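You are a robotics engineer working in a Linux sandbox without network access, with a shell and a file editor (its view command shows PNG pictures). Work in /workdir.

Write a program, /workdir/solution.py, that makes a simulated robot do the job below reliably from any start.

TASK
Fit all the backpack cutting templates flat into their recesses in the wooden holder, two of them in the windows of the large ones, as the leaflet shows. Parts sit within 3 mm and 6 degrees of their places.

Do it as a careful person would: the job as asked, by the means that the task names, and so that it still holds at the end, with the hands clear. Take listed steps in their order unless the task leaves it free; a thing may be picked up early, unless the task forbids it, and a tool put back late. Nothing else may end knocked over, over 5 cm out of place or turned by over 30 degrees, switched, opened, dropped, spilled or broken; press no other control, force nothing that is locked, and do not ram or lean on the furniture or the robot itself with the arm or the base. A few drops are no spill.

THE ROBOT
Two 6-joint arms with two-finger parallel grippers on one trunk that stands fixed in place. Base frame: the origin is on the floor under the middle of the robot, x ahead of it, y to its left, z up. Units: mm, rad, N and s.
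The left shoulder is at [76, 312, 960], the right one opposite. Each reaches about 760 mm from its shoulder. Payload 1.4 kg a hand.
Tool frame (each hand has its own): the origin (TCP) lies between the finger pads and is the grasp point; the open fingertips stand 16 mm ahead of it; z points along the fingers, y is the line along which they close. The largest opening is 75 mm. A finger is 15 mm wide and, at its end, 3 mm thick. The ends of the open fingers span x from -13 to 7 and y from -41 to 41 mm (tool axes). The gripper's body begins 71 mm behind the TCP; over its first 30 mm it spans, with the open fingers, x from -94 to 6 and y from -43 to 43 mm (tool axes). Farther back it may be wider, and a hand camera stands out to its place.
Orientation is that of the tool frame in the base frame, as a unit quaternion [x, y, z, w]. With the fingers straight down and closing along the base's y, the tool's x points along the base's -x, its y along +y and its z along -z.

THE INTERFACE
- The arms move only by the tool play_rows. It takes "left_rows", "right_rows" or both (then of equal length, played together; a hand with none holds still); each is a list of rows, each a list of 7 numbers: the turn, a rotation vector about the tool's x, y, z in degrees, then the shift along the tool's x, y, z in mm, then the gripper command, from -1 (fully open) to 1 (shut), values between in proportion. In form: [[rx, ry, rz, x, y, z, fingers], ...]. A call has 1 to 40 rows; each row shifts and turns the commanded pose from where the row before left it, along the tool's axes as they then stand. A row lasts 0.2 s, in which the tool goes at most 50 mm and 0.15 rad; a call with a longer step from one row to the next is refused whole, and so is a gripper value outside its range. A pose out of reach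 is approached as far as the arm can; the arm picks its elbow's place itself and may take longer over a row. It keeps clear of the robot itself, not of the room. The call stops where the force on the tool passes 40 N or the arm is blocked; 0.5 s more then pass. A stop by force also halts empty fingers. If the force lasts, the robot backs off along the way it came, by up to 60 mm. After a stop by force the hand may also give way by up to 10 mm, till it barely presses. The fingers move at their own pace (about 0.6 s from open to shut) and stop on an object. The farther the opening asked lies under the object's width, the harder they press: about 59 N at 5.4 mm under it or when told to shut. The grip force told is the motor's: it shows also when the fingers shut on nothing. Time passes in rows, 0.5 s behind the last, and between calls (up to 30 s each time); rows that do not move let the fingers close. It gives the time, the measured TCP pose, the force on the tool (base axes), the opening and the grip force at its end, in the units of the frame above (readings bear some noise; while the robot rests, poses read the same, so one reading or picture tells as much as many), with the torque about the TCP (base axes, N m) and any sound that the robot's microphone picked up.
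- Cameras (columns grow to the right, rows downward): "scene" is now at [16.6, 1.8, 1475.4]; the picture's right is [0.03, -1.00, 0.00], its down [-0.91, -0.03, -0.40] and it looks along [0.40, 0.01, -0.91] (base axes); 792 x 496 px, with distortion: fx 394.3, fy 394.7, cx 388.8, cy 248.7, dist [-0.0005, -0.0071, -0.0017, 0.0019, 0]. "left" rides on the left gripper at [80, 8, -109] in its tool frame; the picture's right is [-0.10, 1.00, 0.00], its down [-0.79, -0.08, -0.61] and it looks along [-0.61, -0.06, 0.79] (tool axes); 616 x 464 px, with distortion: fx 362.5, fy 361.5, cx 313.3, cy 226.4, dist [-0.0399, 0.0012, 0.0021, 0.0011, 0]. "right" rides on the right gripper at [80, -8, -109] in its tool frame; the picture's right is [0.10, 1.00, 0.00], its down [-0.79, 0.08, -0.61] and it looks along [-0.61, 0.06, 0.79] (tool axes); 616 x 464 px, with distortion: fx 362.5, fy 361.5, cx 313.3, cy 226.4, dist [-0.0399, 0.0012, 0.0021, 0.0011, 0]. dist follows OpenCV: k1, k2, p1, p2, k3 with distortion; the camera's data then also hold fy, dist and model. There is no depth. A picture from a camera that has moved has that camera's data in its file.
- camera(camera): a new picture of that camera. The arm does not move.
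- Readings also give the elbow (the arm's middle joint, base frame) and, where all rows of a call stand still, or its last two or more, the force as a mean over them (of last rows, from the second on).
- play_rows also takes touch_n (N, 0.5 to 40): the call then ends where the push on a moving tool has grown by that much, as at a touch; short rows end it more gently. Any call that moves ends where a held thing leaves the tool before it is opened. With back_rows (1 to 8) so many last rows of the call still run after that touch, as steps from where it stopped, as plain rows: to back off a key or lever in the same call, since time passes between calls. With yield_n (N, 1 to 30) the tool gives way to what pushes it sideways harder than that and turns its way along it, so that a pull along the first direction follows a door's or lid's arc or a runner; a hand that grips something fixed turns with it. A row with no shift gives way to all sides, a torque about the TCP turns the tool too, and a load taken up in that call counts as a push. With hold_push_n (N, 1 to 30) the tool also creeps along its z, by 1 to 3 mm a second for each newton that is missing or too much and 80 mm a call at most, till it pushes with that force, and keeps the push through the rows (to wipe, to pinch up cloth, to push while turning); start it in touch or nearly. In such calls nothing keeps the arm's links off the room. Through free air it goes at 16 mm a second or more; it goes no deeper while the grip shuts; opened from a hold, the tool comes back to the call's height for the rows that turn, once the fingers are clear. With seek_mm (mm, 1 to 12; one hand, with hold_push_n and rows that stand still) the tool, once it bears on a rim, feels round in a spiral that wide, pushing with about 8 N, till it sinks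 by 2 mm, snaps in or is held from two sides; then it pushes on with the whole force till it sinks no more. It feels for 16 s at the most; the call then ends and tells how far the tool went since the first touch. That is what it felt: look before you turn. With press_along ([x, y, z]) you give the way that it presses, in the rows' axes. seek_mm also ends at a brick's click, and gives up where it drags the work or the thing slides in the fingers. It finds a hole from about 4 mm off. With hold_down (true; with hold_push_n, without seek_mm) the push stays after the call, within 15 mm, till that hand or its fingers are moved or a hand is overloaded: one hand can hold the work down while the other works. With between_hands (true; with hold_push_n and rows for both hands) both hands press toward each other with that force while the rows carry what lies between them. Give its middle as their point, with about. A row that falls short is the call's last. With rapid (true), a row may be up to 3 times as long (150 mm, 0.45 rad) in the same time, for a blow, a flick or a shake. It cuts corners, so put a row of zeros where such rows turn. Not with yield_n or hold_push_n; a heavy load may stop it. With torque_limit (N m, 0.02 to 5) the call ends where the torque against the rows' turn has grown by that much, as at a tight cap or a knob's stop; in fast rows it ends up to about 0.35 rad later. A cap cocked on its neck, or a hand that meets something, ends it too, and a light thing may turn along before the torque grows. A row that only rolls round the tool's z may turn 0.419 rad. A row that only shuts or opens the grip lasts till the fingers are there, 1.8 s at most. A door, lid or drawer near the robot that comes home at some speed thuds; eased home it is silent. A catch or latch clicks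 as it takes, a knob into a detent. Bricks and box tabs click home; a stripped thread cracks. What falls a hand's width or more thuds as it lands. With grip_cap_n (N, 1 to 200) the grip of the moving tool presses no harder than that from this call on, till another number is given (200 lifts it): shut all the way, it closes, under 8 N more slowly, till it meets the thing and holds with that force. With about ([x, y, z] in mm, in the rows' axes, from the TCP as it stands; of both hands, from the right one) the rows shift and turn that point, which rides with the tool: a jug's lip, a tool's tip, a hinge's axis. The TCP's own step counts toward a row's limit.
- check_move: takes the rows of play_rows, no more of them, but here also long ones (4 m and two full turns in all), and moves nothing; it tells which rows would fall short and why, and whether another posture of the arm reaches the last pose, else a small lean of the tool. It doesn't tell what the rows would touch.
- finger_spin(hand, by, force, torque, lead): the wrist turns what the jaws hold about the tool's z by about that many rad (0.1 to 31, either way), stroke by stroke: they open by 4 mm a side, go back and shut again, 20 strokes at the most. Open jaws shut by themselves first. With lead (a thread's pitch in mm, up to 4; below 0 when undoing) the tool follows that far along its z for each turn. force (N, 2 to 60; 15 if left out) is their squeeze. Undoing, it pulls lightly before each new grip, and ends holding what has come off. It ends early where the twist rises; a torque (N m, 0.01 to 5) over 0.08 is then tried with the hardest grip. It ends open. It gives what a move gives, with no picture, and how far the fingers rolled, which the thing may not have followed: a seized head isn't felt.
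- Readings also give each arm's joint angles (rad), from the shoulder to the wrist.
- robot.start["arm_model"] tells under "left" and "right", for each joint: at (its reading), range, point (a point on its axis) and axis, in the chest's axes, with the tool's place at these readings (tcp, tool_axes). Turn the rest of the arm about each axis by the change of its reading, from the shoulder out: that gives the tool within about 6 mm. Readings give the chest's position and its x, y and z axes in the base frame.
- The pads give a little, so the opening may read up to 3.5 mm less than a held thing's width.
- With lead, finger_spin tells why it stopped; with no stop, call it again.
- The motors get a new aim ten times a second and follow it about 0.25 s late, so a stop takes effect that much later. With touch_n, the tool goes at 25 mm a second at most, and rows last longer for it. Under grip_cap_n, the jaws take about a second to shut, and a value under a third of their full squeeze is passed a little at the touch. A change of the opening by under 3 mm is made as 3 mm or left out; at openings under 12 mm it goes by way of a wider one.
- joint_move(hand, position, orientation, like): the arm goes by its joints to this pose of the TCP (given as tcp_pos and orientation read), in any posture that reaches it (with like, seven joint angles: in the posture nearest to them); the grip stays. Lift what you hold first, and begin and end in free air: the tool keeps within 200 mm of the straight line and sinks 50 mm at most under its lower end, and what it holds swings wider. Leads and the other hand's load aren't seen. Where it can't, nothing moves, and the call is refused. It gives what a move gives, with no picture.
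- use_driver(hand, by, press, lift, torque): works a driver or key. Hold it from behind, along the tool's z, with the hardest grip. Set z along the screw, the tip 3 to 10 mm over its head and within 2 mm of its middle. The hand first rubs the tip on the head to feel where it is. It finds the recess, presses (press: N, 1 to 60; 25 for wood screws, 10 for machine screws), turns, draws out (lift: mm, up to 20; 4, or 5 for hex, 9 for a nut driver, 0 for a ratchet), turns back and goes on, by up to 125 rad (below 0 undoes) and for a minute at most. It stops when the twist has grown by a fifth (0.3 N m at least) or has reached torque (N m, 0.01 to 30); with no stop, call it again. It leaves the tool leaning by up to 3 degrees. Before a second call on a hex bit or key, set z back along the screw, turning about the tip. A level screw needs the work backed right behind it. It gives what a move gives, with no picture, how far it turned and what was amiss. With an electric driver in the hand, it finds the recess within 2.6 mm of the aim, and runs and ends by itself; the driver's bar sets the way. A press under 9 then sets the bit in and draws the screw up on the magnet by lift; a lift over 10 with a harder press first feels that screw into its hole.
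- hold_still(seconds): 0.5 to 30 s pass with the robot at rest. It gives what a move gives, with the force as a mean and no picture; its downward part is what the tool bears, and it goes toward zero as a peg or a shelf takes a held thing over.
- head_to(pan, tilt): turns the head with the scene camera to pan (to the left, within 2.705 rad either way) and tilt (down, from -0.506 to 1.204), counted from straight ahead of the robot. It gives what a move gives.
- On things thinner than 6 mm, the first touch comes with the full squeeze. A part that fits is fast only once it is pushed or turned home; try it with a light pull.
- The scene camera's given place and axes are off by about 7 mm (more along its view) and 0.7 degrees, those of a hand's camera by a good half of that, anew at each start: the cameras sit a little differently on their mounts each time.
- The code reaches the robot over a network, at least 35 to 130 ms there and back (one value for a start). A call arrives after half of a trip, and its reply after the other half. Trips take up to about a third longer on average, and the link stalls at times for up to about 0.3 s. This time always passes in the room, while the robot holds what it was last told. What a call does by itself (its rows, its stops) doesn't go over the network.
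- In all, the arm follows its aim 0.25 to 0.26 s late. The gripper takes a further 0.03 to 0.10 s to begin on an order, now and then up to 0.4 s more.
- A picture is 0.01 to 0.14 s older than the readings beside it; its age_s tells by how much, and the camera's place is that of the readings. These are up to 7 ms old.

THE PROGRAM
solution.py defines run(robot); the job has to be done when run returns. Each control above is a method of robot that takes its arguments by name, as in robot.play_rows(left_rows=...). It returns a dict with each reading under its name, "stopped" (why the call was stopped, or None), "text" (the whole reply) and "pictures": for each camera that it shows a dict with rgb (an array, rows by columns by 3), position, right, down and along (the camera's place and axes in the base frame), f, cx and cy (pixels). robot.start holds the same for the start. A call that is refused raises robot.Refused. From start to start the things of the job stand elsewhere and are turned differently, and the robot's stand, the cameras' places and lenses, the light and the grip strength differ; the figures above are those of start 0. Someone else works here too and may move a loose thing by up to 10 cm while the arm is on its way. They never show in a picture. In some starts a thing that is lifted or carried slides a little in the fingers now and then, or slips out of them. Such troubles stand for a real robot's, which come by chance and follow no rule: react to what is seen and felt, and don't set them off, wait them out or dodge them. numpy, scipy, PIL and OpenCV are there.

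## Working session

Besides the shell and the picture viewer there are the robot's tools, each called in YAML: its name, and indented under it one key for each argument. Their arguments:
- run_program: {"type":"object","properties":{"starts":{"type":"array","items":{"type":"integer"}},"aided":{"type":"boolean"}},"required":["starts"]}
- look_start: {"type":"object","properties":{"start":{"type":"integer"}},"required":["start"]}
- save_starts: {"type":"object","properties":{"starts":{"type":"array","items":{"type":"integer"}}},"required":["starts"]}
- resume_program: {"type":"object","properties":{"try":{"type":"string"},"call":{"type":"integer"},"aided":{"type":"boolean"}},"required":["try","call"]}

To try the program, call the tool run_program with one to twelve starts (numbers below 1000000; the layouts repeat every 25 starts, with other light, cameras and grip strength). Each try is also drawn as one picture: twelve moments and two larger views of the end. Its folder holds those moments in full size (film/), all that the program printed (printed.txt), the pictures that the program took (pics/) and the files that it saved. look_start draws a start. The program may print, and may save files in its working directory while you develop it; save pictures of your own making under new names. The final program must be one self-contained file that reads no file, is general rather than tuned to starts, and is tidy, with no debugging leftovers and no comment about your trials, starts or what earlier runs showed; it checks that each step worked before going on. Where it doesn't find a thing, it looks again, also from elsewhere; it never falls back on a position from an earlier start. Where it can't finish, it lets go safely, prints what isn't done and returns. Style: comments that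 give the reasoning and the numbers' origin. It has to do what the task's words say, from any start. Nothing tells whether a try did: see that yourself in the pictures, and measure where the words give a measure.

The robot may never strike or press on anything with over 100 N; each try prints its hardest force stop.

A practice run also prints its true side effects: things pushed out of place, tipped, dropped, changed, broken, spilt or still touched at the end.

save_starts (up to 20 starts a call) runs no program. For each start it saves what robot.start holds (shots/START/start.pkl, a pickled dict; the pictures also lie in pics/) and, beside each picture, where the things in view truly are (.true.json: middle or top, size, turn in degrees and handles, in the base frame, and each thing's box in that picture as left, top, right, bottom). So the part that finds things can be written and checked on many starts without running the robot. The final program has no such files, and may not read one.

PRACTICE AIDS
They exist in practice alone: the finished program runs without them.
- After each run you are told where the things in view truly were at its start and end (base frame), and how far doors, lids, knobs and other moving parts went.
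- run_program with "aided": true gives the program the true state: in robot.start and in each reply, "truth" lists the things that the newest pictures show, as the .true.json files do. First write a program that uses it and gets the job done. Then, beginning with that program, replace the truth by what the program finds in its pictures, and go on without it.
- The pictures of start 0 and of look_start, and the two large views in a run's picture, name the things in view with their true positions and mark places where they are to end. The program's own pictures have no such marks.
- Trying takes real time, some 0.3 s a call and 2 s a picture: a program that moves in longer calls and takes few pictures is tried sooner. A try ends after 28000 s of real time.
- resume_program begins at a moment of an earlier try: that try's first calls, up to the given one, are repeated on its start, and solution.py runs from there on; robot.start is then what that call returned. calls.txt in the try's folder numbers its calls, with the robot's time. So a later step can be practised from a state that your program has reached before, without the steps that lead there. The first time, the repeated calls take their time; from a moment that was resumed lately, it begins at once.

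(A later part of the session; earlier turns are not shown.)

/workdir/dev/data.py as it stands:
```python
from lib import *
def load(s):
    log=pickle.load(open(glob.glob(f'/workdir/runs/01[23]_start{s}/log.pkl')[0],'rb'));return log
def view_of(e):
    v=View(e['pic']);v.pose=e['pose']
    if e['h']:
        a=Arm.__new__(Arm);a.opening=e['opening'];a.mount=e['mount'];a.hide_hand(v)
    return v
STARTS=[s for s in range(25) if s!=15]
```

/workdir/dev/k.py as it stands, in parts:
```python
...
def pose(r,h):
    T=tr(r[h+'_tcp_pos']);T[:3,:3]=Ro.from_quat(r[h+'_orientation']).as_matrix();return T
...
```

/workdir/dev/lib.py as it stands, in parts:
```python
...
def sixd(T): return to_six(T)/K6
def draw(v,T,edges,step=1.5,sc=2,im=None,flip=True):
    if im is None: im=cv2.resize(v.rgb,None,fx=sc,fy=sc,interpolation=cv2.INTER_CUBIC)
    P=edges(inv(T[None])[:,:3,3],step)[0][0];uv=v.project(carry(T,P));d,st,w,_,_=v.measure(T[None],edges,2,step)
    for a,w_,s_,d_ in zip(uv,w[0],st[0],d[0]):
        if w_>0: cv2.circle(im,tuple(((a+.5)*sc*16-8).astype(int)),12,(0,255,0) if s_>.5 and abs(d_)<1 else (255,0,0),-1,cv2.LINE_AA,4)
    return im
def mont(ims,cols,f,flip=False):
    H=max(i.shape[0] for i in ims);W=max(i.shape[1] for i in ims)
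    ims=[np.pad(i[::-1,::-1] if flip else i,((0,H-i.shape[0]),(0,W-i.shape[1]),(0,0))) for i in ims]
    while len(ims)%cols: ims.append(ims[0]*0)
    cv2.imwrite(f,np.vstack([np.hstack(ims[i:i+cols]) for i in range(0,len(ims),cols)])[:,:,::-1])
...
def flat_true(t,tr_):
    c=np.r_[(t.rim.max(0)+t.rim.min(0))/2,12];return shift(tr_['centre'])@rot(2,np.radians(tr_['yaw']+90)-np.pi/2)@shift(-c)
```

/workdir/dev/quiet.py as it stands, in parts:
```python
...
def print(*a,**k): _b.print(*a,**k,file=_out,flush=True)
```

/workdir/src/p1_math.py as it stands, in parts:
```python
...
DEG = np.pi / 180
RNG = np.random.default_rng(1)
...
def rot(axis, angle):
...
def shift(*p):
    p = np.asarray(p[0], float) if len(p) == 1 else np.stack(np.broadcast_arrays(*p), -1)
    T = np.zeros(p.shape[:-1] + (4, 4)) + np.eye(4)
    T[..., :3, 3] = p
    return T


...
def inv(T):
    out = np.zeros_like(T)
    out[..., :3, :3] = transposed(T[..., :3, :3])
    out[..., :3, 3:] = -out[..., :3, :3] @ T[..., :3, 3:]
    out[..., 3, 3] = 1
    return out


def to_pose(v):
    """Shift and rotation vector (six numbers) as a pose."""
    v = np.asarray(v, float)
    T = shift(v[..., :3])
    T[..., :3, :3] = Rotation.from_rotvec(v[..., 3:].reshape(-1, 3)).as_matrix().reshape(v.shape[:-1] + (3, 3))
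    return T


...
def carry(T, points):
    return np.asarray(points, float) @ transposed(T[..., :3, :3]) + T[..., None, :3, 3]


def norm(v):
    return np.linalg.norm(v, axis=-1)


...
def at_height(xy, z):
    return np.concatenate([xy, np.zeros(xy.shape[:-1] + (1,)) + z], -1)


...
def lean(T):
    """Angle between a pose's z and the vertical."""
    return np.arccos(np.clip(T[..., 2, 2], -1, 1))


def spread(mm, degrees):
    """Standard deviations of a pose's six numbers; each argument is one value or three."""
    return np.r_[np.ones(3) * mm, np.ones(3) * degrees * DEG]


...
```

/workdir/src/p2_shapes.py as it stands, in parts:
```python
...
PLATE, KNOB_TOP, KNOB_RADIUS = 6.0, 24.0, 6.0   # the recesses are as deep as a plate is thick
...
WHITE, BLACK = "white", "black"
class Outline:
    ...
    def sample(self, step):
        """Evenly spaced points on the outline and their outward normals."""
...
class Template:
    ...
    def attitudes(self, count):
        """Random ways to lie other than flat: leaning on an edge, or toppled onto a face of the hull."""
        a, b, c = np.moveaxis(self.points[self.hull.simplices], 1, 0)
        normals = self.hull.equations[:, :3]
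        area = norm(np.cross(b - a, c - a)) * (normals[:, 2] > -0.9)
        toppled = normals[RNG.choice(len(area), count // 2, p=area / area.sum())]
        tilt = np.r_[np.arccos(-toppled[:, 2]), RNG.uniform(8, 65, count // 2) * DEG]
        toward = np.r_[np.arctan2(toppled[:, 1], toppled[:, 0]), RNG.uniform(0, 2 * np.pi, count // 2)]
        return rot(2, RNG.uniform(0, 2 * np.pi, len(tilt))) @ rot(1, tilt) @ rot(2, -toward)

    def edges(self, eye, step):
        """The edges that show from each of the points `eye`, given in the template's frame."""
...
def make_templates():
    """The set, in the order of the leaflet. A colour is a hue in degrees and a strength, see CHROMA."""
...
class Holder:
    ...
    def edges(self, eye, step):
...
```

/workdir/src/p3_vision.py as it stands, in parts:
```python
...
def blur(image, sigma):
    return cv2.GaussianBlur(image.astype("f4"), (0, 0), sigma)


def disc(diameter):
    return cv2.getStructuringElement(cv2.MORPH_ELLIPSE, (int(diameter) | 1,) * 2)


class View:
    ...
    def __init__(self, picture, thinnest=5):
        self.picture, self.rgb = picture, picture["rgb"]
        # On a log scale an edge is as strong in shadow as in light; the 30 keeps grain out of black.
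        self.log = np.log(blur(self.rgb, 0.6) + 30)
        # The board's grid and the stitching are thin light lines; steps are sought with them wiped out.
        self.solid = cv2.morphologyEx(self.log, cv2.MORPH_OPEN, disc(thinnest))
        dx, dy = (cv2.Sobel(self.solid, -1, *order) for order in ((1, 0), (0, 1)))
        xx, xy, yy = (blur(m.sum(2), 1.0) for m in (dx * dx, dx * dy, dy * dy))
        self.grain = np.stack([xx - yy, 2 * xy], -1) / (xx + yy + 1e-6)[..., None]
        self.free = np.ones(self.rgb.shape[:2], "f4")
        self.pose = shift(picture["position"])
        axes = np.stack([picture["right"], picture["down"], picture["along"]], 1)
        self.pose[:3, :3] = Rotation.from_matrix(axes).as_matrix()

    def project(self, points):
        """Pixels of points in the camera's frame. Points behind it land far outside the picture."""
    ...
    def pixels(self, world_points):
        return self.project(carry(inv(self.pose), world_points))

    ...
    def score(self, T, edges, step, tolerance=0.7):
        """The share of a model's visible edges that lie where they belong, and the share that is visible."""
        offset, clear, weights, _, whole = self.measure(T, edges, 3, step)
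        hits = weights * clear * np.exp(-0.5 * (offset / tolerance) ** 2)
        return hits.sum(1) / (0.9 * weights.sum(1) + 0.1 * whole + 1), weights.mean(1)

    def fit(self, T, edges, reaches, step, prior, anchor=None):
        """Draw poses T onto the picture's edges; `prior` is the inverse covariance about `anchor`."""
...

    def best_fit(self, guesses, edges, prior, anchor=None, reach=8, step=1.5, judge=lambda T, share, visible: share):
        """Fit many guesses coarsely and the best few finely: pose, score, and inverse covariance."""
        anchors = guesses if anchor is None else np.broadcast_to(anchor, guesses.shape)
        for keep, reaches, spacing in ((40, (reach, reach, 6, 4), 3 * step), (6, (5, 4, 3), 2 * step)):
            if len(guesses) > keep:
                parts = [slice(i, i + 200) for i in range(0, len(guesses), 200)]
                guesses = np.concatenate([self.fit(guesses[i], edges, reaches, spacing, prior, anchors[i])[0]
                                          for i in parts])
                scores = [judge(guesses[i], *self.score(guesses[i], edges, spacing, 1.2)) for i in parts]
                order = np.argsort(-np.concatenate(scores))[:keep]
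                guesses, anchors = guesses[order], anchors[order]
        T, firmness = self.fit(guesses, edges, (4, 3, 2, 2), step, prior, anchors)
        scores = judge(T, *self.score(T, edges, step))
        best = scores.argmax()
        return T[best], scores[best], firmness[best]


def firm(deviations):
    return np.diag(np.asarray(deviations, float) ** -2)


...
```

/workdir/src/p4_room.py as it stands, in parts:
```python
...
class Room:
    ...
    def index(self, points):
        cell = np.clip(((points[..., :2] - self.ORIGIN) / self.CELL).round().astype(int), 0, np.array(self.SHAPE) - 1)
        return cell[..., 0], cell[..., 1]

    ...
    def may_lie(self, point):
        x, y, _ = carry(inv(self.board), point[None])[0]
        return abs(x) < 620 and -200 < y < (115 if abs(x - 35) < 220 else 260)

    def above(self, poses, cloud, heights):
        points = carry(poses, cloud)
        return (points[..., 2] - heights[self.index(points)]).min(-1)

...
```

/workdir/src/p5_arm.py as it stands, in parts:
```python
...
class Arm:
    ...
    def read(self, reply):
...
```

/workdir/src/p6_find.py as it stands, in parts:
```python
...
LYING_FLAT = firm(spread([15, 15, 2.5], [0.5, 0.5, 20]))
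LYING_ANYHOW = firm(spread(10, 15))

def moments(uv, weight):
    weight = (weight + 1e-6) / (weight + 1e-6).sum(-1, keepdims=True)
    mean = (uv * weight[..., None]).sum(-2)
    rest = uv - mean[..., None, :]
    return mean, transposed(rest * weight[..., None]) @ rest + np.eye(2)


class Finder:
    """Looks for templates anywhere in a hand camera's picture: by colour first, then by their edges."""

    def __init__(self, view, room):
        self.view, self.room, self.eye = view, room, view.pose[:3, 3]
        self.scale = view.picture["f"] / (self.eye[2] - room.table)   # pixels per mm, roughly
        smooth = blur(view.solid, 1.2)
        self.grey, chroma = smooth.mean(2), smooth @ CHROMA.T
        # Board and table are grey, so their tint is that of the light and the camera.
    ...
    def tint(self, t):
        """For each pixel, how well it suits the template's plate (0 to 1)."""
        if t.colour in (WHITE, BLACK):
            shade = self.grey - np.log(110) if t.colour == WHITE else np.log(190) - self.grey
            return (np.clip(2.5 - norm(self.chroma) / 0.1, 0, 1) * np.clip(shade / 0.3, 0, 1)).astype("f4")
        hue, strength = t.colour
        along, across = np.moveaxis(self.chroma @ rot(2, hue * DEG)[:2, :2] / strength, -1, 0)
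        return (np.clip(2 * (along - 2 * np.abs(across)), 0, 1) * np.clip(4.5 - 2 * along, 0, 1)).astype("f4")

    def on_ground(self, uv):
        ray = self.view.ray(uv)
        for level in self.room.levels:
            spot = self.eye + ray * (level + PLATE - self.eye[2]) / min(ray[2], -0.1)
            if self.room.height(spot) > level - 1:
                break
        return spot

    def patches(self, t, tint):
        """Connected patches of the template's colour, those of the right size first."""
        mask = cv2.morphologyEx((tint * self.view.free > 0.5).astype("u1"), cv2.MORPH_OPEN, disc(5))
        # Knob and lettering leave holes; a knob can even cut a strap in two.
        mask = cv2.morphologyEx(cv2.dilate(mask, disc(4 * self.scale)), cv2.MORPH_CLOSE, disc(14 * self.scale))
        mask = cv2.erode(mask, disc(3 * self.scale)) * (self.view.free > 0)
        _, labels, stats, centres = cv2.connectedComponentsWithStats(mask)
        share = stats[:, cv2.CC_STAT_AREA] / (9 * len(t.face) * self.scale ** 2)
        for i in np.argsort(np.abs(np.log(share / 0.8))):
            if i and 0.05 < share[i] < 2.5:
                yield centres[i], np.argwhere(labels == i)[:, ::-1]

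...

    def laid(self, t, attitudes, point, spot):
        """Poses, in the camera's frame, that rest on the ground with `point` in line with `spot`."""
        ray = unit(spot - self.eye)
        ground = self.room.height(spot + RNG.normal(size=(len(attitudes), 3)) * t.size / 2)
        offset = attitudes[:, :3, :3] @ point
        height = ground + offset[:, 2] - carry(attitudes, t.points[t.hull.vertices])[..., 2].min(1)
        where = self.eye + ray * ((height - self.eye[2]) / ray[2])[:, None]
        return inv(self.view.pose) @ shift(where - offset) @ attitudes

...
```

View /workdir/v/a.png

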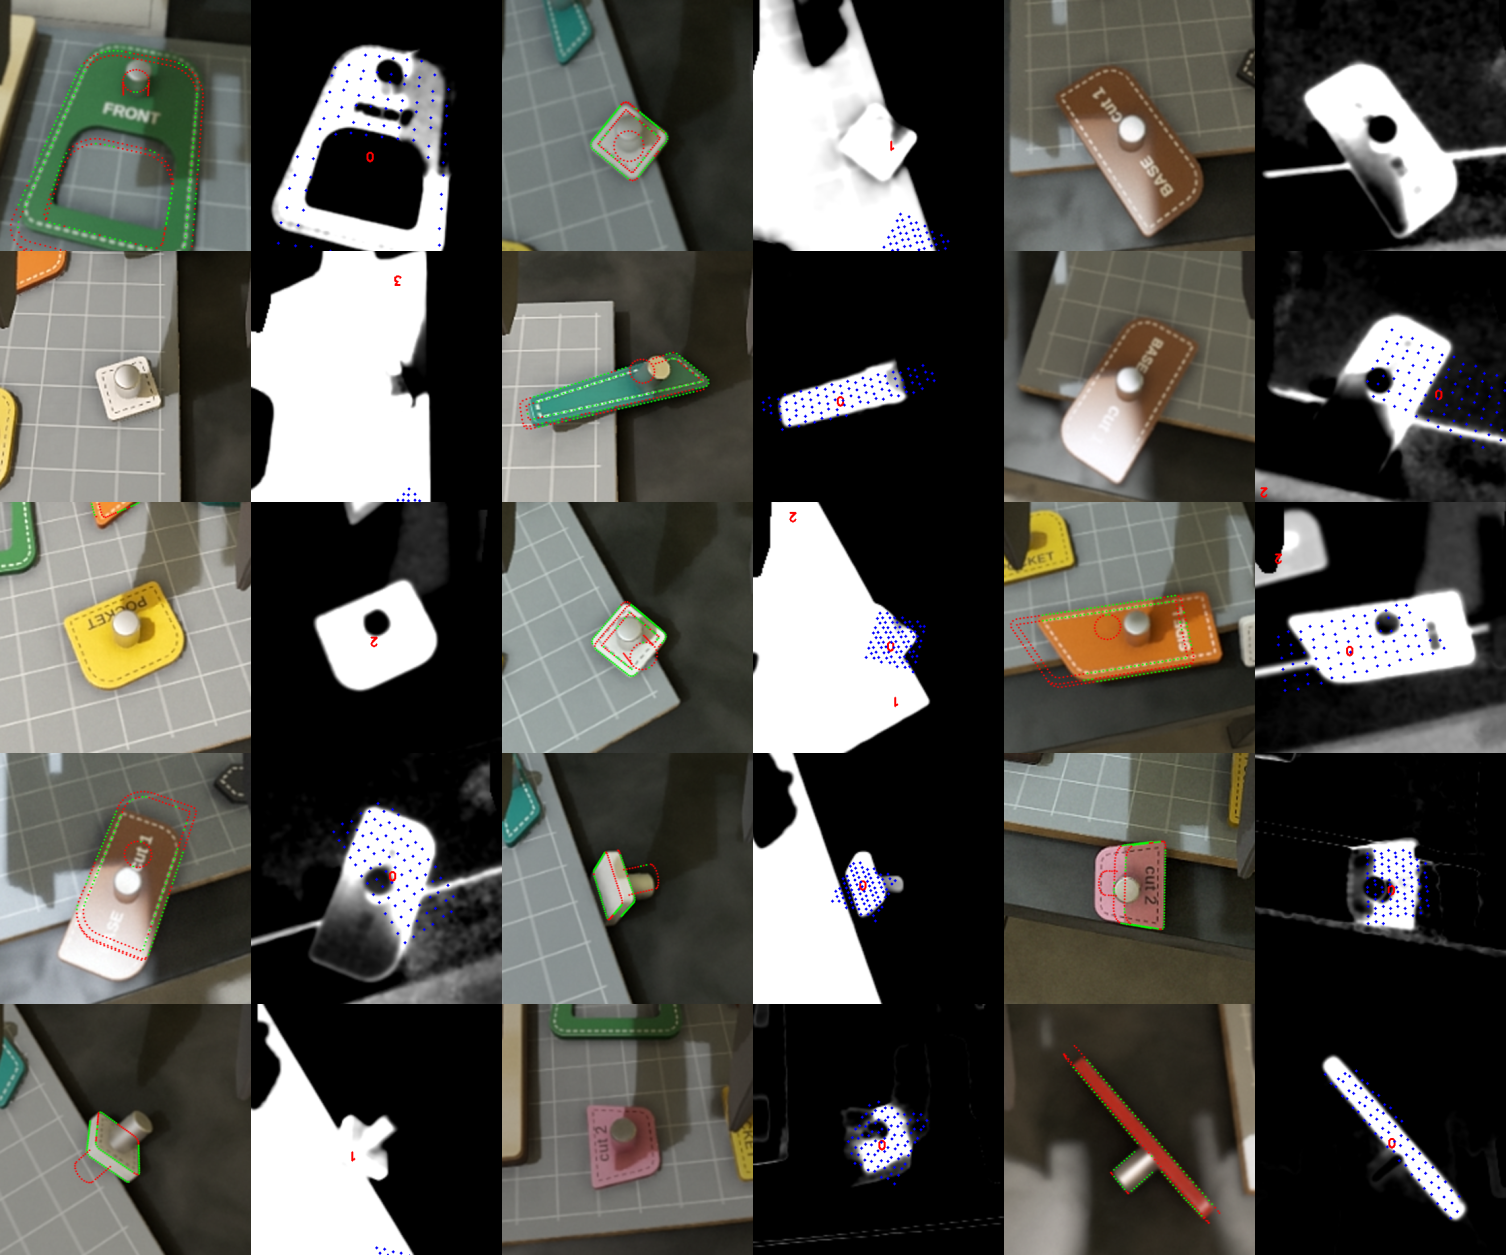

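```bash
cd /workdir; python - <<'E'
s=open('src/p3_vision.py').read()
a=s.index('    def best_fit(');b=s.index('def firm(')
s=s[:a]+'''    def sift(self, guesses, anchors, edges, prior, reaches, step, judge):
        """Fit many guesses coarsely: the poses, and what `judge` makes of their scores."""
        poses, merits = [], []
        for i in range(0, len(guesses), 200):
            poses.append(self.fit(guesses[i:i + 200], edges, reaches, step, prior, anchors[i:i + 200])[0])
            merits.append(judge(poses[-1], *self.score(poses[-1], edges, step, 1.2)))
        return np.concatenate(poses), np.concatenate(merits)

    def best_fit(self, guesses, edges, prior, anchor=None, step=1.5, judge=lambda T, share, visible: share):
        """Fit many guesses coarsely and the best few finely: pose, score, and inverse covariance."""
        anchors = guesses if anchor is None else np.broadcast_to(anchor, guesses.shape)
        for keep, reaches, spacing in ((40, (8, 8, 6, 4), 3 * step), (6, (5, 4, 3), 2 * step)):
            if len(guesses) > keep:
                guesses, merits = self.sift(guesses, anchors, edges, prior, reaches, spacing, judge)
                order = np.argsort(-merits)[:keep]
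                guesses, anchors = guesses[order], anchors[order]
        T, firmness = self.fit(guesses, edges, (4, 3, 2, 2), step, prior, anchors)
        scores = judge(T, *self.score(T, edges, step))
        best = scores.argmax()
        return T[best], scores[best], firmness[best]


'''+s[b:]
s=s.replace('''        self.grain = np.stack([xx - yy, 2 * xy], -1) / (xx + yy + 1e-6)[..., None]
''','''        self.grain = np.stack([xx - yy, 2 * xy], -1) / (xx + yy + 1e-6)[..., None]
        self.contrast = np.sqrt((xx + yy) / 3) / 4
''')
open('src/p3_vision.py','w').write(s)
s=open('src/p6_find.py').read()
a=s.index('def moments(');b=s.index('class Finder')
s=s[:a]+'''def soften(image, sigma):
    """A wide blur, at a quarter of the size."""
    return blur(cv2.resize(image.astype("f4"), None, fx=0.25, fy=0.25, interpolation=cv2.INTER_AREA), sigma / 4)


'''+s[b:]
s=s.replace("np.clip(2.5 - norm(self.chroma) / 0.1, 0, 1)","np.clip(3 - norm(self.chroma) / 0.1, 0, 1)")
a=s.index('    def patches(');b=s.index('    def laid(')
s=s[:a]+'''    def spots(self, t, tint):
        """Places on the ground where the template may be, the likeliest first."""
        view, size = self.view, t.size * self.scale
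        if t.colour in (WHITE, BLACK):
            # Board and table are as white and as black, but only a thing has edges that run all ways.
            edge = np.clip(view.contrast / 0.05 - 0.4, 0, 1) * cv2.erode(view.free, disc(7))
            clue = soften(edge, 8 * self.scale) - norm(soften(view.grain * edge[..., None], 8 * self.scale))
            clue *= soften(tint * view.free, 8 * self.scale) * soften(norm(self.chroma) < 0.2, 8 * self.scale) ** 2
        else:
            clue = soften(tint * view.free, size / 2.5) - soften(tint * view.free, size)
        peaks = np.argwhere((clue == cv2.dilate(clue, disc(size / 4))) & (clue > max(0.03, 0.25 * clue.max())))
        return [self.on_ground(peak[::-1] * 4 + 1.5) for peak in peaks[np.argsort(-clue[tuple(peaks.T)])]]

'''+s[b:]
a=s.index('    def laid(')
s=s[:a]+'''    def laid(self, t, attitudes, spot):
        """Poses, in the camera's frame, that rest on the ground about in line with `spot`."""
        scatter = at_height(RNG.normal(size=(len(attitudes), 2)), 0)
        rays = spot + scatter * t.size / 4 - self.eye
        ground = self.room.height(spot + scatter[::-1] * t.size / 2)
        offset = attitudes[:, :3, :3] @ t.middle
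        height = ground + offset[:, 2] - carry(attitudes, t.points[t.hull.vertices])[..., 2].min(1)
        where = self.eye + rays * ((height - self.eye[2]) / rays[:, 2])[:, None]
        return inv(self.view.pose) @ shift(where - offset) @ attitudes

    def coloured(self, t, T, tint):
        uv = self.view.project(carry(T, t.inner))
        seen = sample(self.view.free, uv)
        return (sample(tint, uv) * seen).sum(1) / (0.8 * seen.sum(1) + 0.2 * len(t.inner))

    def varied(self, t, poses, count, flat):
        """Offspring of good poses: slid, tilted or turned round, since a fit can catch on half the edges."""
        mm, degrees = ([t.size / 6] * 2 + [0], [0, 0, 6]) if flat else ([t.size / 6] * 2 + [3], [18, 18, 10])
        moves = to_pose(RNG.normal(size=(count, 6)) * spread(mm, np.array(degrees)))
        turns = [rot(2, np.pi), rot(2, np.pi / 2)] + ([] if flat else [rot(0, np.pi), rot(1, np.pi)])
        turns = np.array(turns + [np.eye(4)] * 5)
        moves = turns[RNG.integers(len(turns), size=count)] @ moves
        return poses[np.arange(count) % len(poses)] @ shift(t.middle) @ moves @ shift(-t.middle)

    def breed(self, t, guesses, flat, tint):
        view, prior = self.view, LYING_FLAT if flat else LYING_ANYHOW

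        def judge(T, share, visible):
            # A quarter of any edges are met by chance; the more are met beyond that, the surer the pose.
            poses = view.pose @ T
            gap = self.room.above(poses, t.points[t.hull.vertices], self.room.ground)
            likely = np.where(lean(poses) > 155 * DEG, 0.5, 1) / (1 + (gap / 12) ** 4)
            return (share - 0.25) / 0.75 * visible / 0.55 * np.minimum(0.4 + self.coloured(t, T, tint), 1) * likely

        poses, merits = np.zeros((0, 4, 4)), np.zeros(0)
        for _ in range(3 if flat else 4):
            fitted, gained = view.sift(guesses, guesses, t.edges, prior, (8, 8, 5, 3), 4.0, judge)
            poses, merits = np.r_[poses, fitted], np.r_[merits, gained]
            order = np.argsort(-merits)[:60]
            marks = carry(poses[order], [(0, 0, 0), (0, 0, KNOB_TOP)])
            twin = np.tril(norm(marks[:, None] - marks).max(-1) < 3, -1).any(1)
            order = order[~twin][:12]
            poses, merits = poses[order], merits[order]
            guesses = self.varied(t, poses[:8], 64 if flat else 200, flat)
        T, merit, _ = view.best_fit(poses, t.edges, prior, judge=judge)
        return view.pose @ T, merit + 0.05 * flat

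    def search(self, t, near=None, radius=np.inf):
        """The best pose of the template in the world, and its merit."""
        tint, neutral = self.tint(t), t.colour in (WHITE, BLACK)
        spots = [s for s in self.spots(t, tint) if self.room.may_lie(s) and (near is None or norm(s - near) < radius)]
        found = [(None, 0.0)]
        for flat in (True, False):
            for spot in spots[:4 if neutral else 3]:
                attitudes = rot(2, RNG.uniform(0, 2 * np.pi, 1500)) if flat else t.attitudes(3000)
                guesses = self.laid(t, attitudes, spot)
                if not neutral:
                    guesses = guesses[np.argsort(-self.coloured(t, guesses, tint))]
                found.append(self.breed(t, guesses[:200 if flat else 600], flat, tint))
                if flat and found[-1][1] > 0.6:
                    return found[-1]
        return max(found, key=lambda f: f[1])
'''
open('src/p6_find.py','w').write(s)
s=open('src/p2_shapes.py').read()
s=s.replace("        return rot(2, RNG.uniform(0, 2 * np.pi, len(tilt))) @ rot(1, tilt) @ rot(2, -toward)","        return RNG.permutation(rot(2, RNG.uniform(0, 2 * np.pi, len(tilt))) @ rot(1, tilt) @ rot(2, -toward))")
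open('src/p2_shapes.py','w').write(s)
s=open('dev/w9.py').read()
a=s.index('    sp=[');b=s.index('    out+=')
s=s[:a]+'''    for k,x in enumerate([x for x in F.spots(t,ti) if room.may_lie(x)][:4]): cv2.putText(im,str(k),tuple((v.pixels(x[None])[0]*2).astype(int)),0,.8,(255,0,0),2)
'''+s[b:]
open('dev/w9.py','w').write(s)
E
export OMP_NUM_THREADS=1 OPENBLAS_NUM_THREADS=1; time python dev/w4.py
```

```text
21 0 7 lash patc 0/141 0.40 d6 y3; 1 7 lash patc 0/21 0.58 d14 y0; 2 7 lash patc 0/15 0.35 d9 y1; 3 7 lash patc 0/21 0.35 d12 y0; 5 7 lash patc 0/12 0.52 d13 y1; 6 8 right str 22/17 0.56 d6 y-6; 7 7 lash patc 0/152 0.46 d5 y0; 8 7 lash patc 0/147 0.37 d10 y6; 9 7 lash patc 51/155 0.27 d8 y16; 12 7 lash patc 113/105 0.29 d6 y36; 13 7 lash patc 113/126 0.30 d17 y-11; 14 7 lash patc 0/29 0.37 d17 y-4; 16 5 front pan 0/1 0.81 d15 y0; 16 7 lash patc 0/145 0.42 d4 y1; 17 7 lash patc 0/142 0.41 d6 y6; 19 7 lash patc 113/113 0.33 d12 y-43; 20 7 lash patc 0/146 0.44 d5 y5; 21 7 lash patc 0/137 0.43 d3 y7; 22 17 left stra 101/99 0.40 d17 y83; 23 7 lash patc 45/133 0.32 d6 y-1; 24 7 lash patc 113/113 0.31 d12 y1
back pane 0.66 0.83; bag floor 0.70 0.90; front pan 0.66 0.83; front poc 0.57 0.72; handle 0.37 0.89; handle* 0.36 0.38; lash patc* 0.30 0.34; left guss 0.87 0.96; left stra 0.73 0.84; left stra* 0.35 0.74; right gus 0.76 0.87; right gus* 0.52 0.52; right str 0.71 0.81; right str* 0.42 0.70; side pock 0.46 0.74; side pock* 0.46 0.63 0.8369950489564375
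real	1m56.180s
user	3m44.864s
sys	0m1.954s
```

```bash
cd /workdir; cat > dev/w10.py <<'E'
from data import *
TS=make_templates();t=TS[2];out=[]
for s in (0,1,2,5,7,14,16,21):
    log=load(s);e=log[7];v=view_of(e);T2W=inv(log[0]['W2T']);q=[q for q in log[0]['truth'] if q['name'].startswith(t.name)][0]
    T0=inv(v.pose)@T2W@flat_true(t,q);G=T0@to_pose(RNG.normal(size=(200,6))*spread([4,4,1],[.01,.01,1]))
    T,sc,_=v.best_fit(G,t.edges,firm(spread([10,10,1],[.4,.4,2])),T0);print(round(sc,2),sixd(inv(T0)@T)[:3],end='; ')
    c=v.project(carry(T,[[0,0,10]]))[0].astype(int);x0,y0=(c-38)*5
    for im in(cv2.resize(v.rgb,None,fx=5,fy=5,interpolation=cv2.INTER_CUBIC),draw(v,T,t.edges,sc=5)): out.append(im[y0:y0+380,x0:x0+380][::-1,::-1])
mont(out,4,'v/a.png')
E
sed -i 's/,12,(0,255,0)/,12+2*sc,(0,255,0)/' dev/lib.py; python dev/w10.py
```

```text
0.4 [5.55 0.08 0.15]; 0.49 [-3.52 -2.4   0.97]; 0.4 [ 1.07 -5.    0.45]; 0.45 [-3.21 -2.23  0.56]; 0.43 [ 4.64 -0.5  -0.04]; 0.41 [-0.04 -3.65  0.26]; 0.4 [-4.21 -1.74  0.23]; 0.35 [-2.06 -5.4   0.24]; 
```

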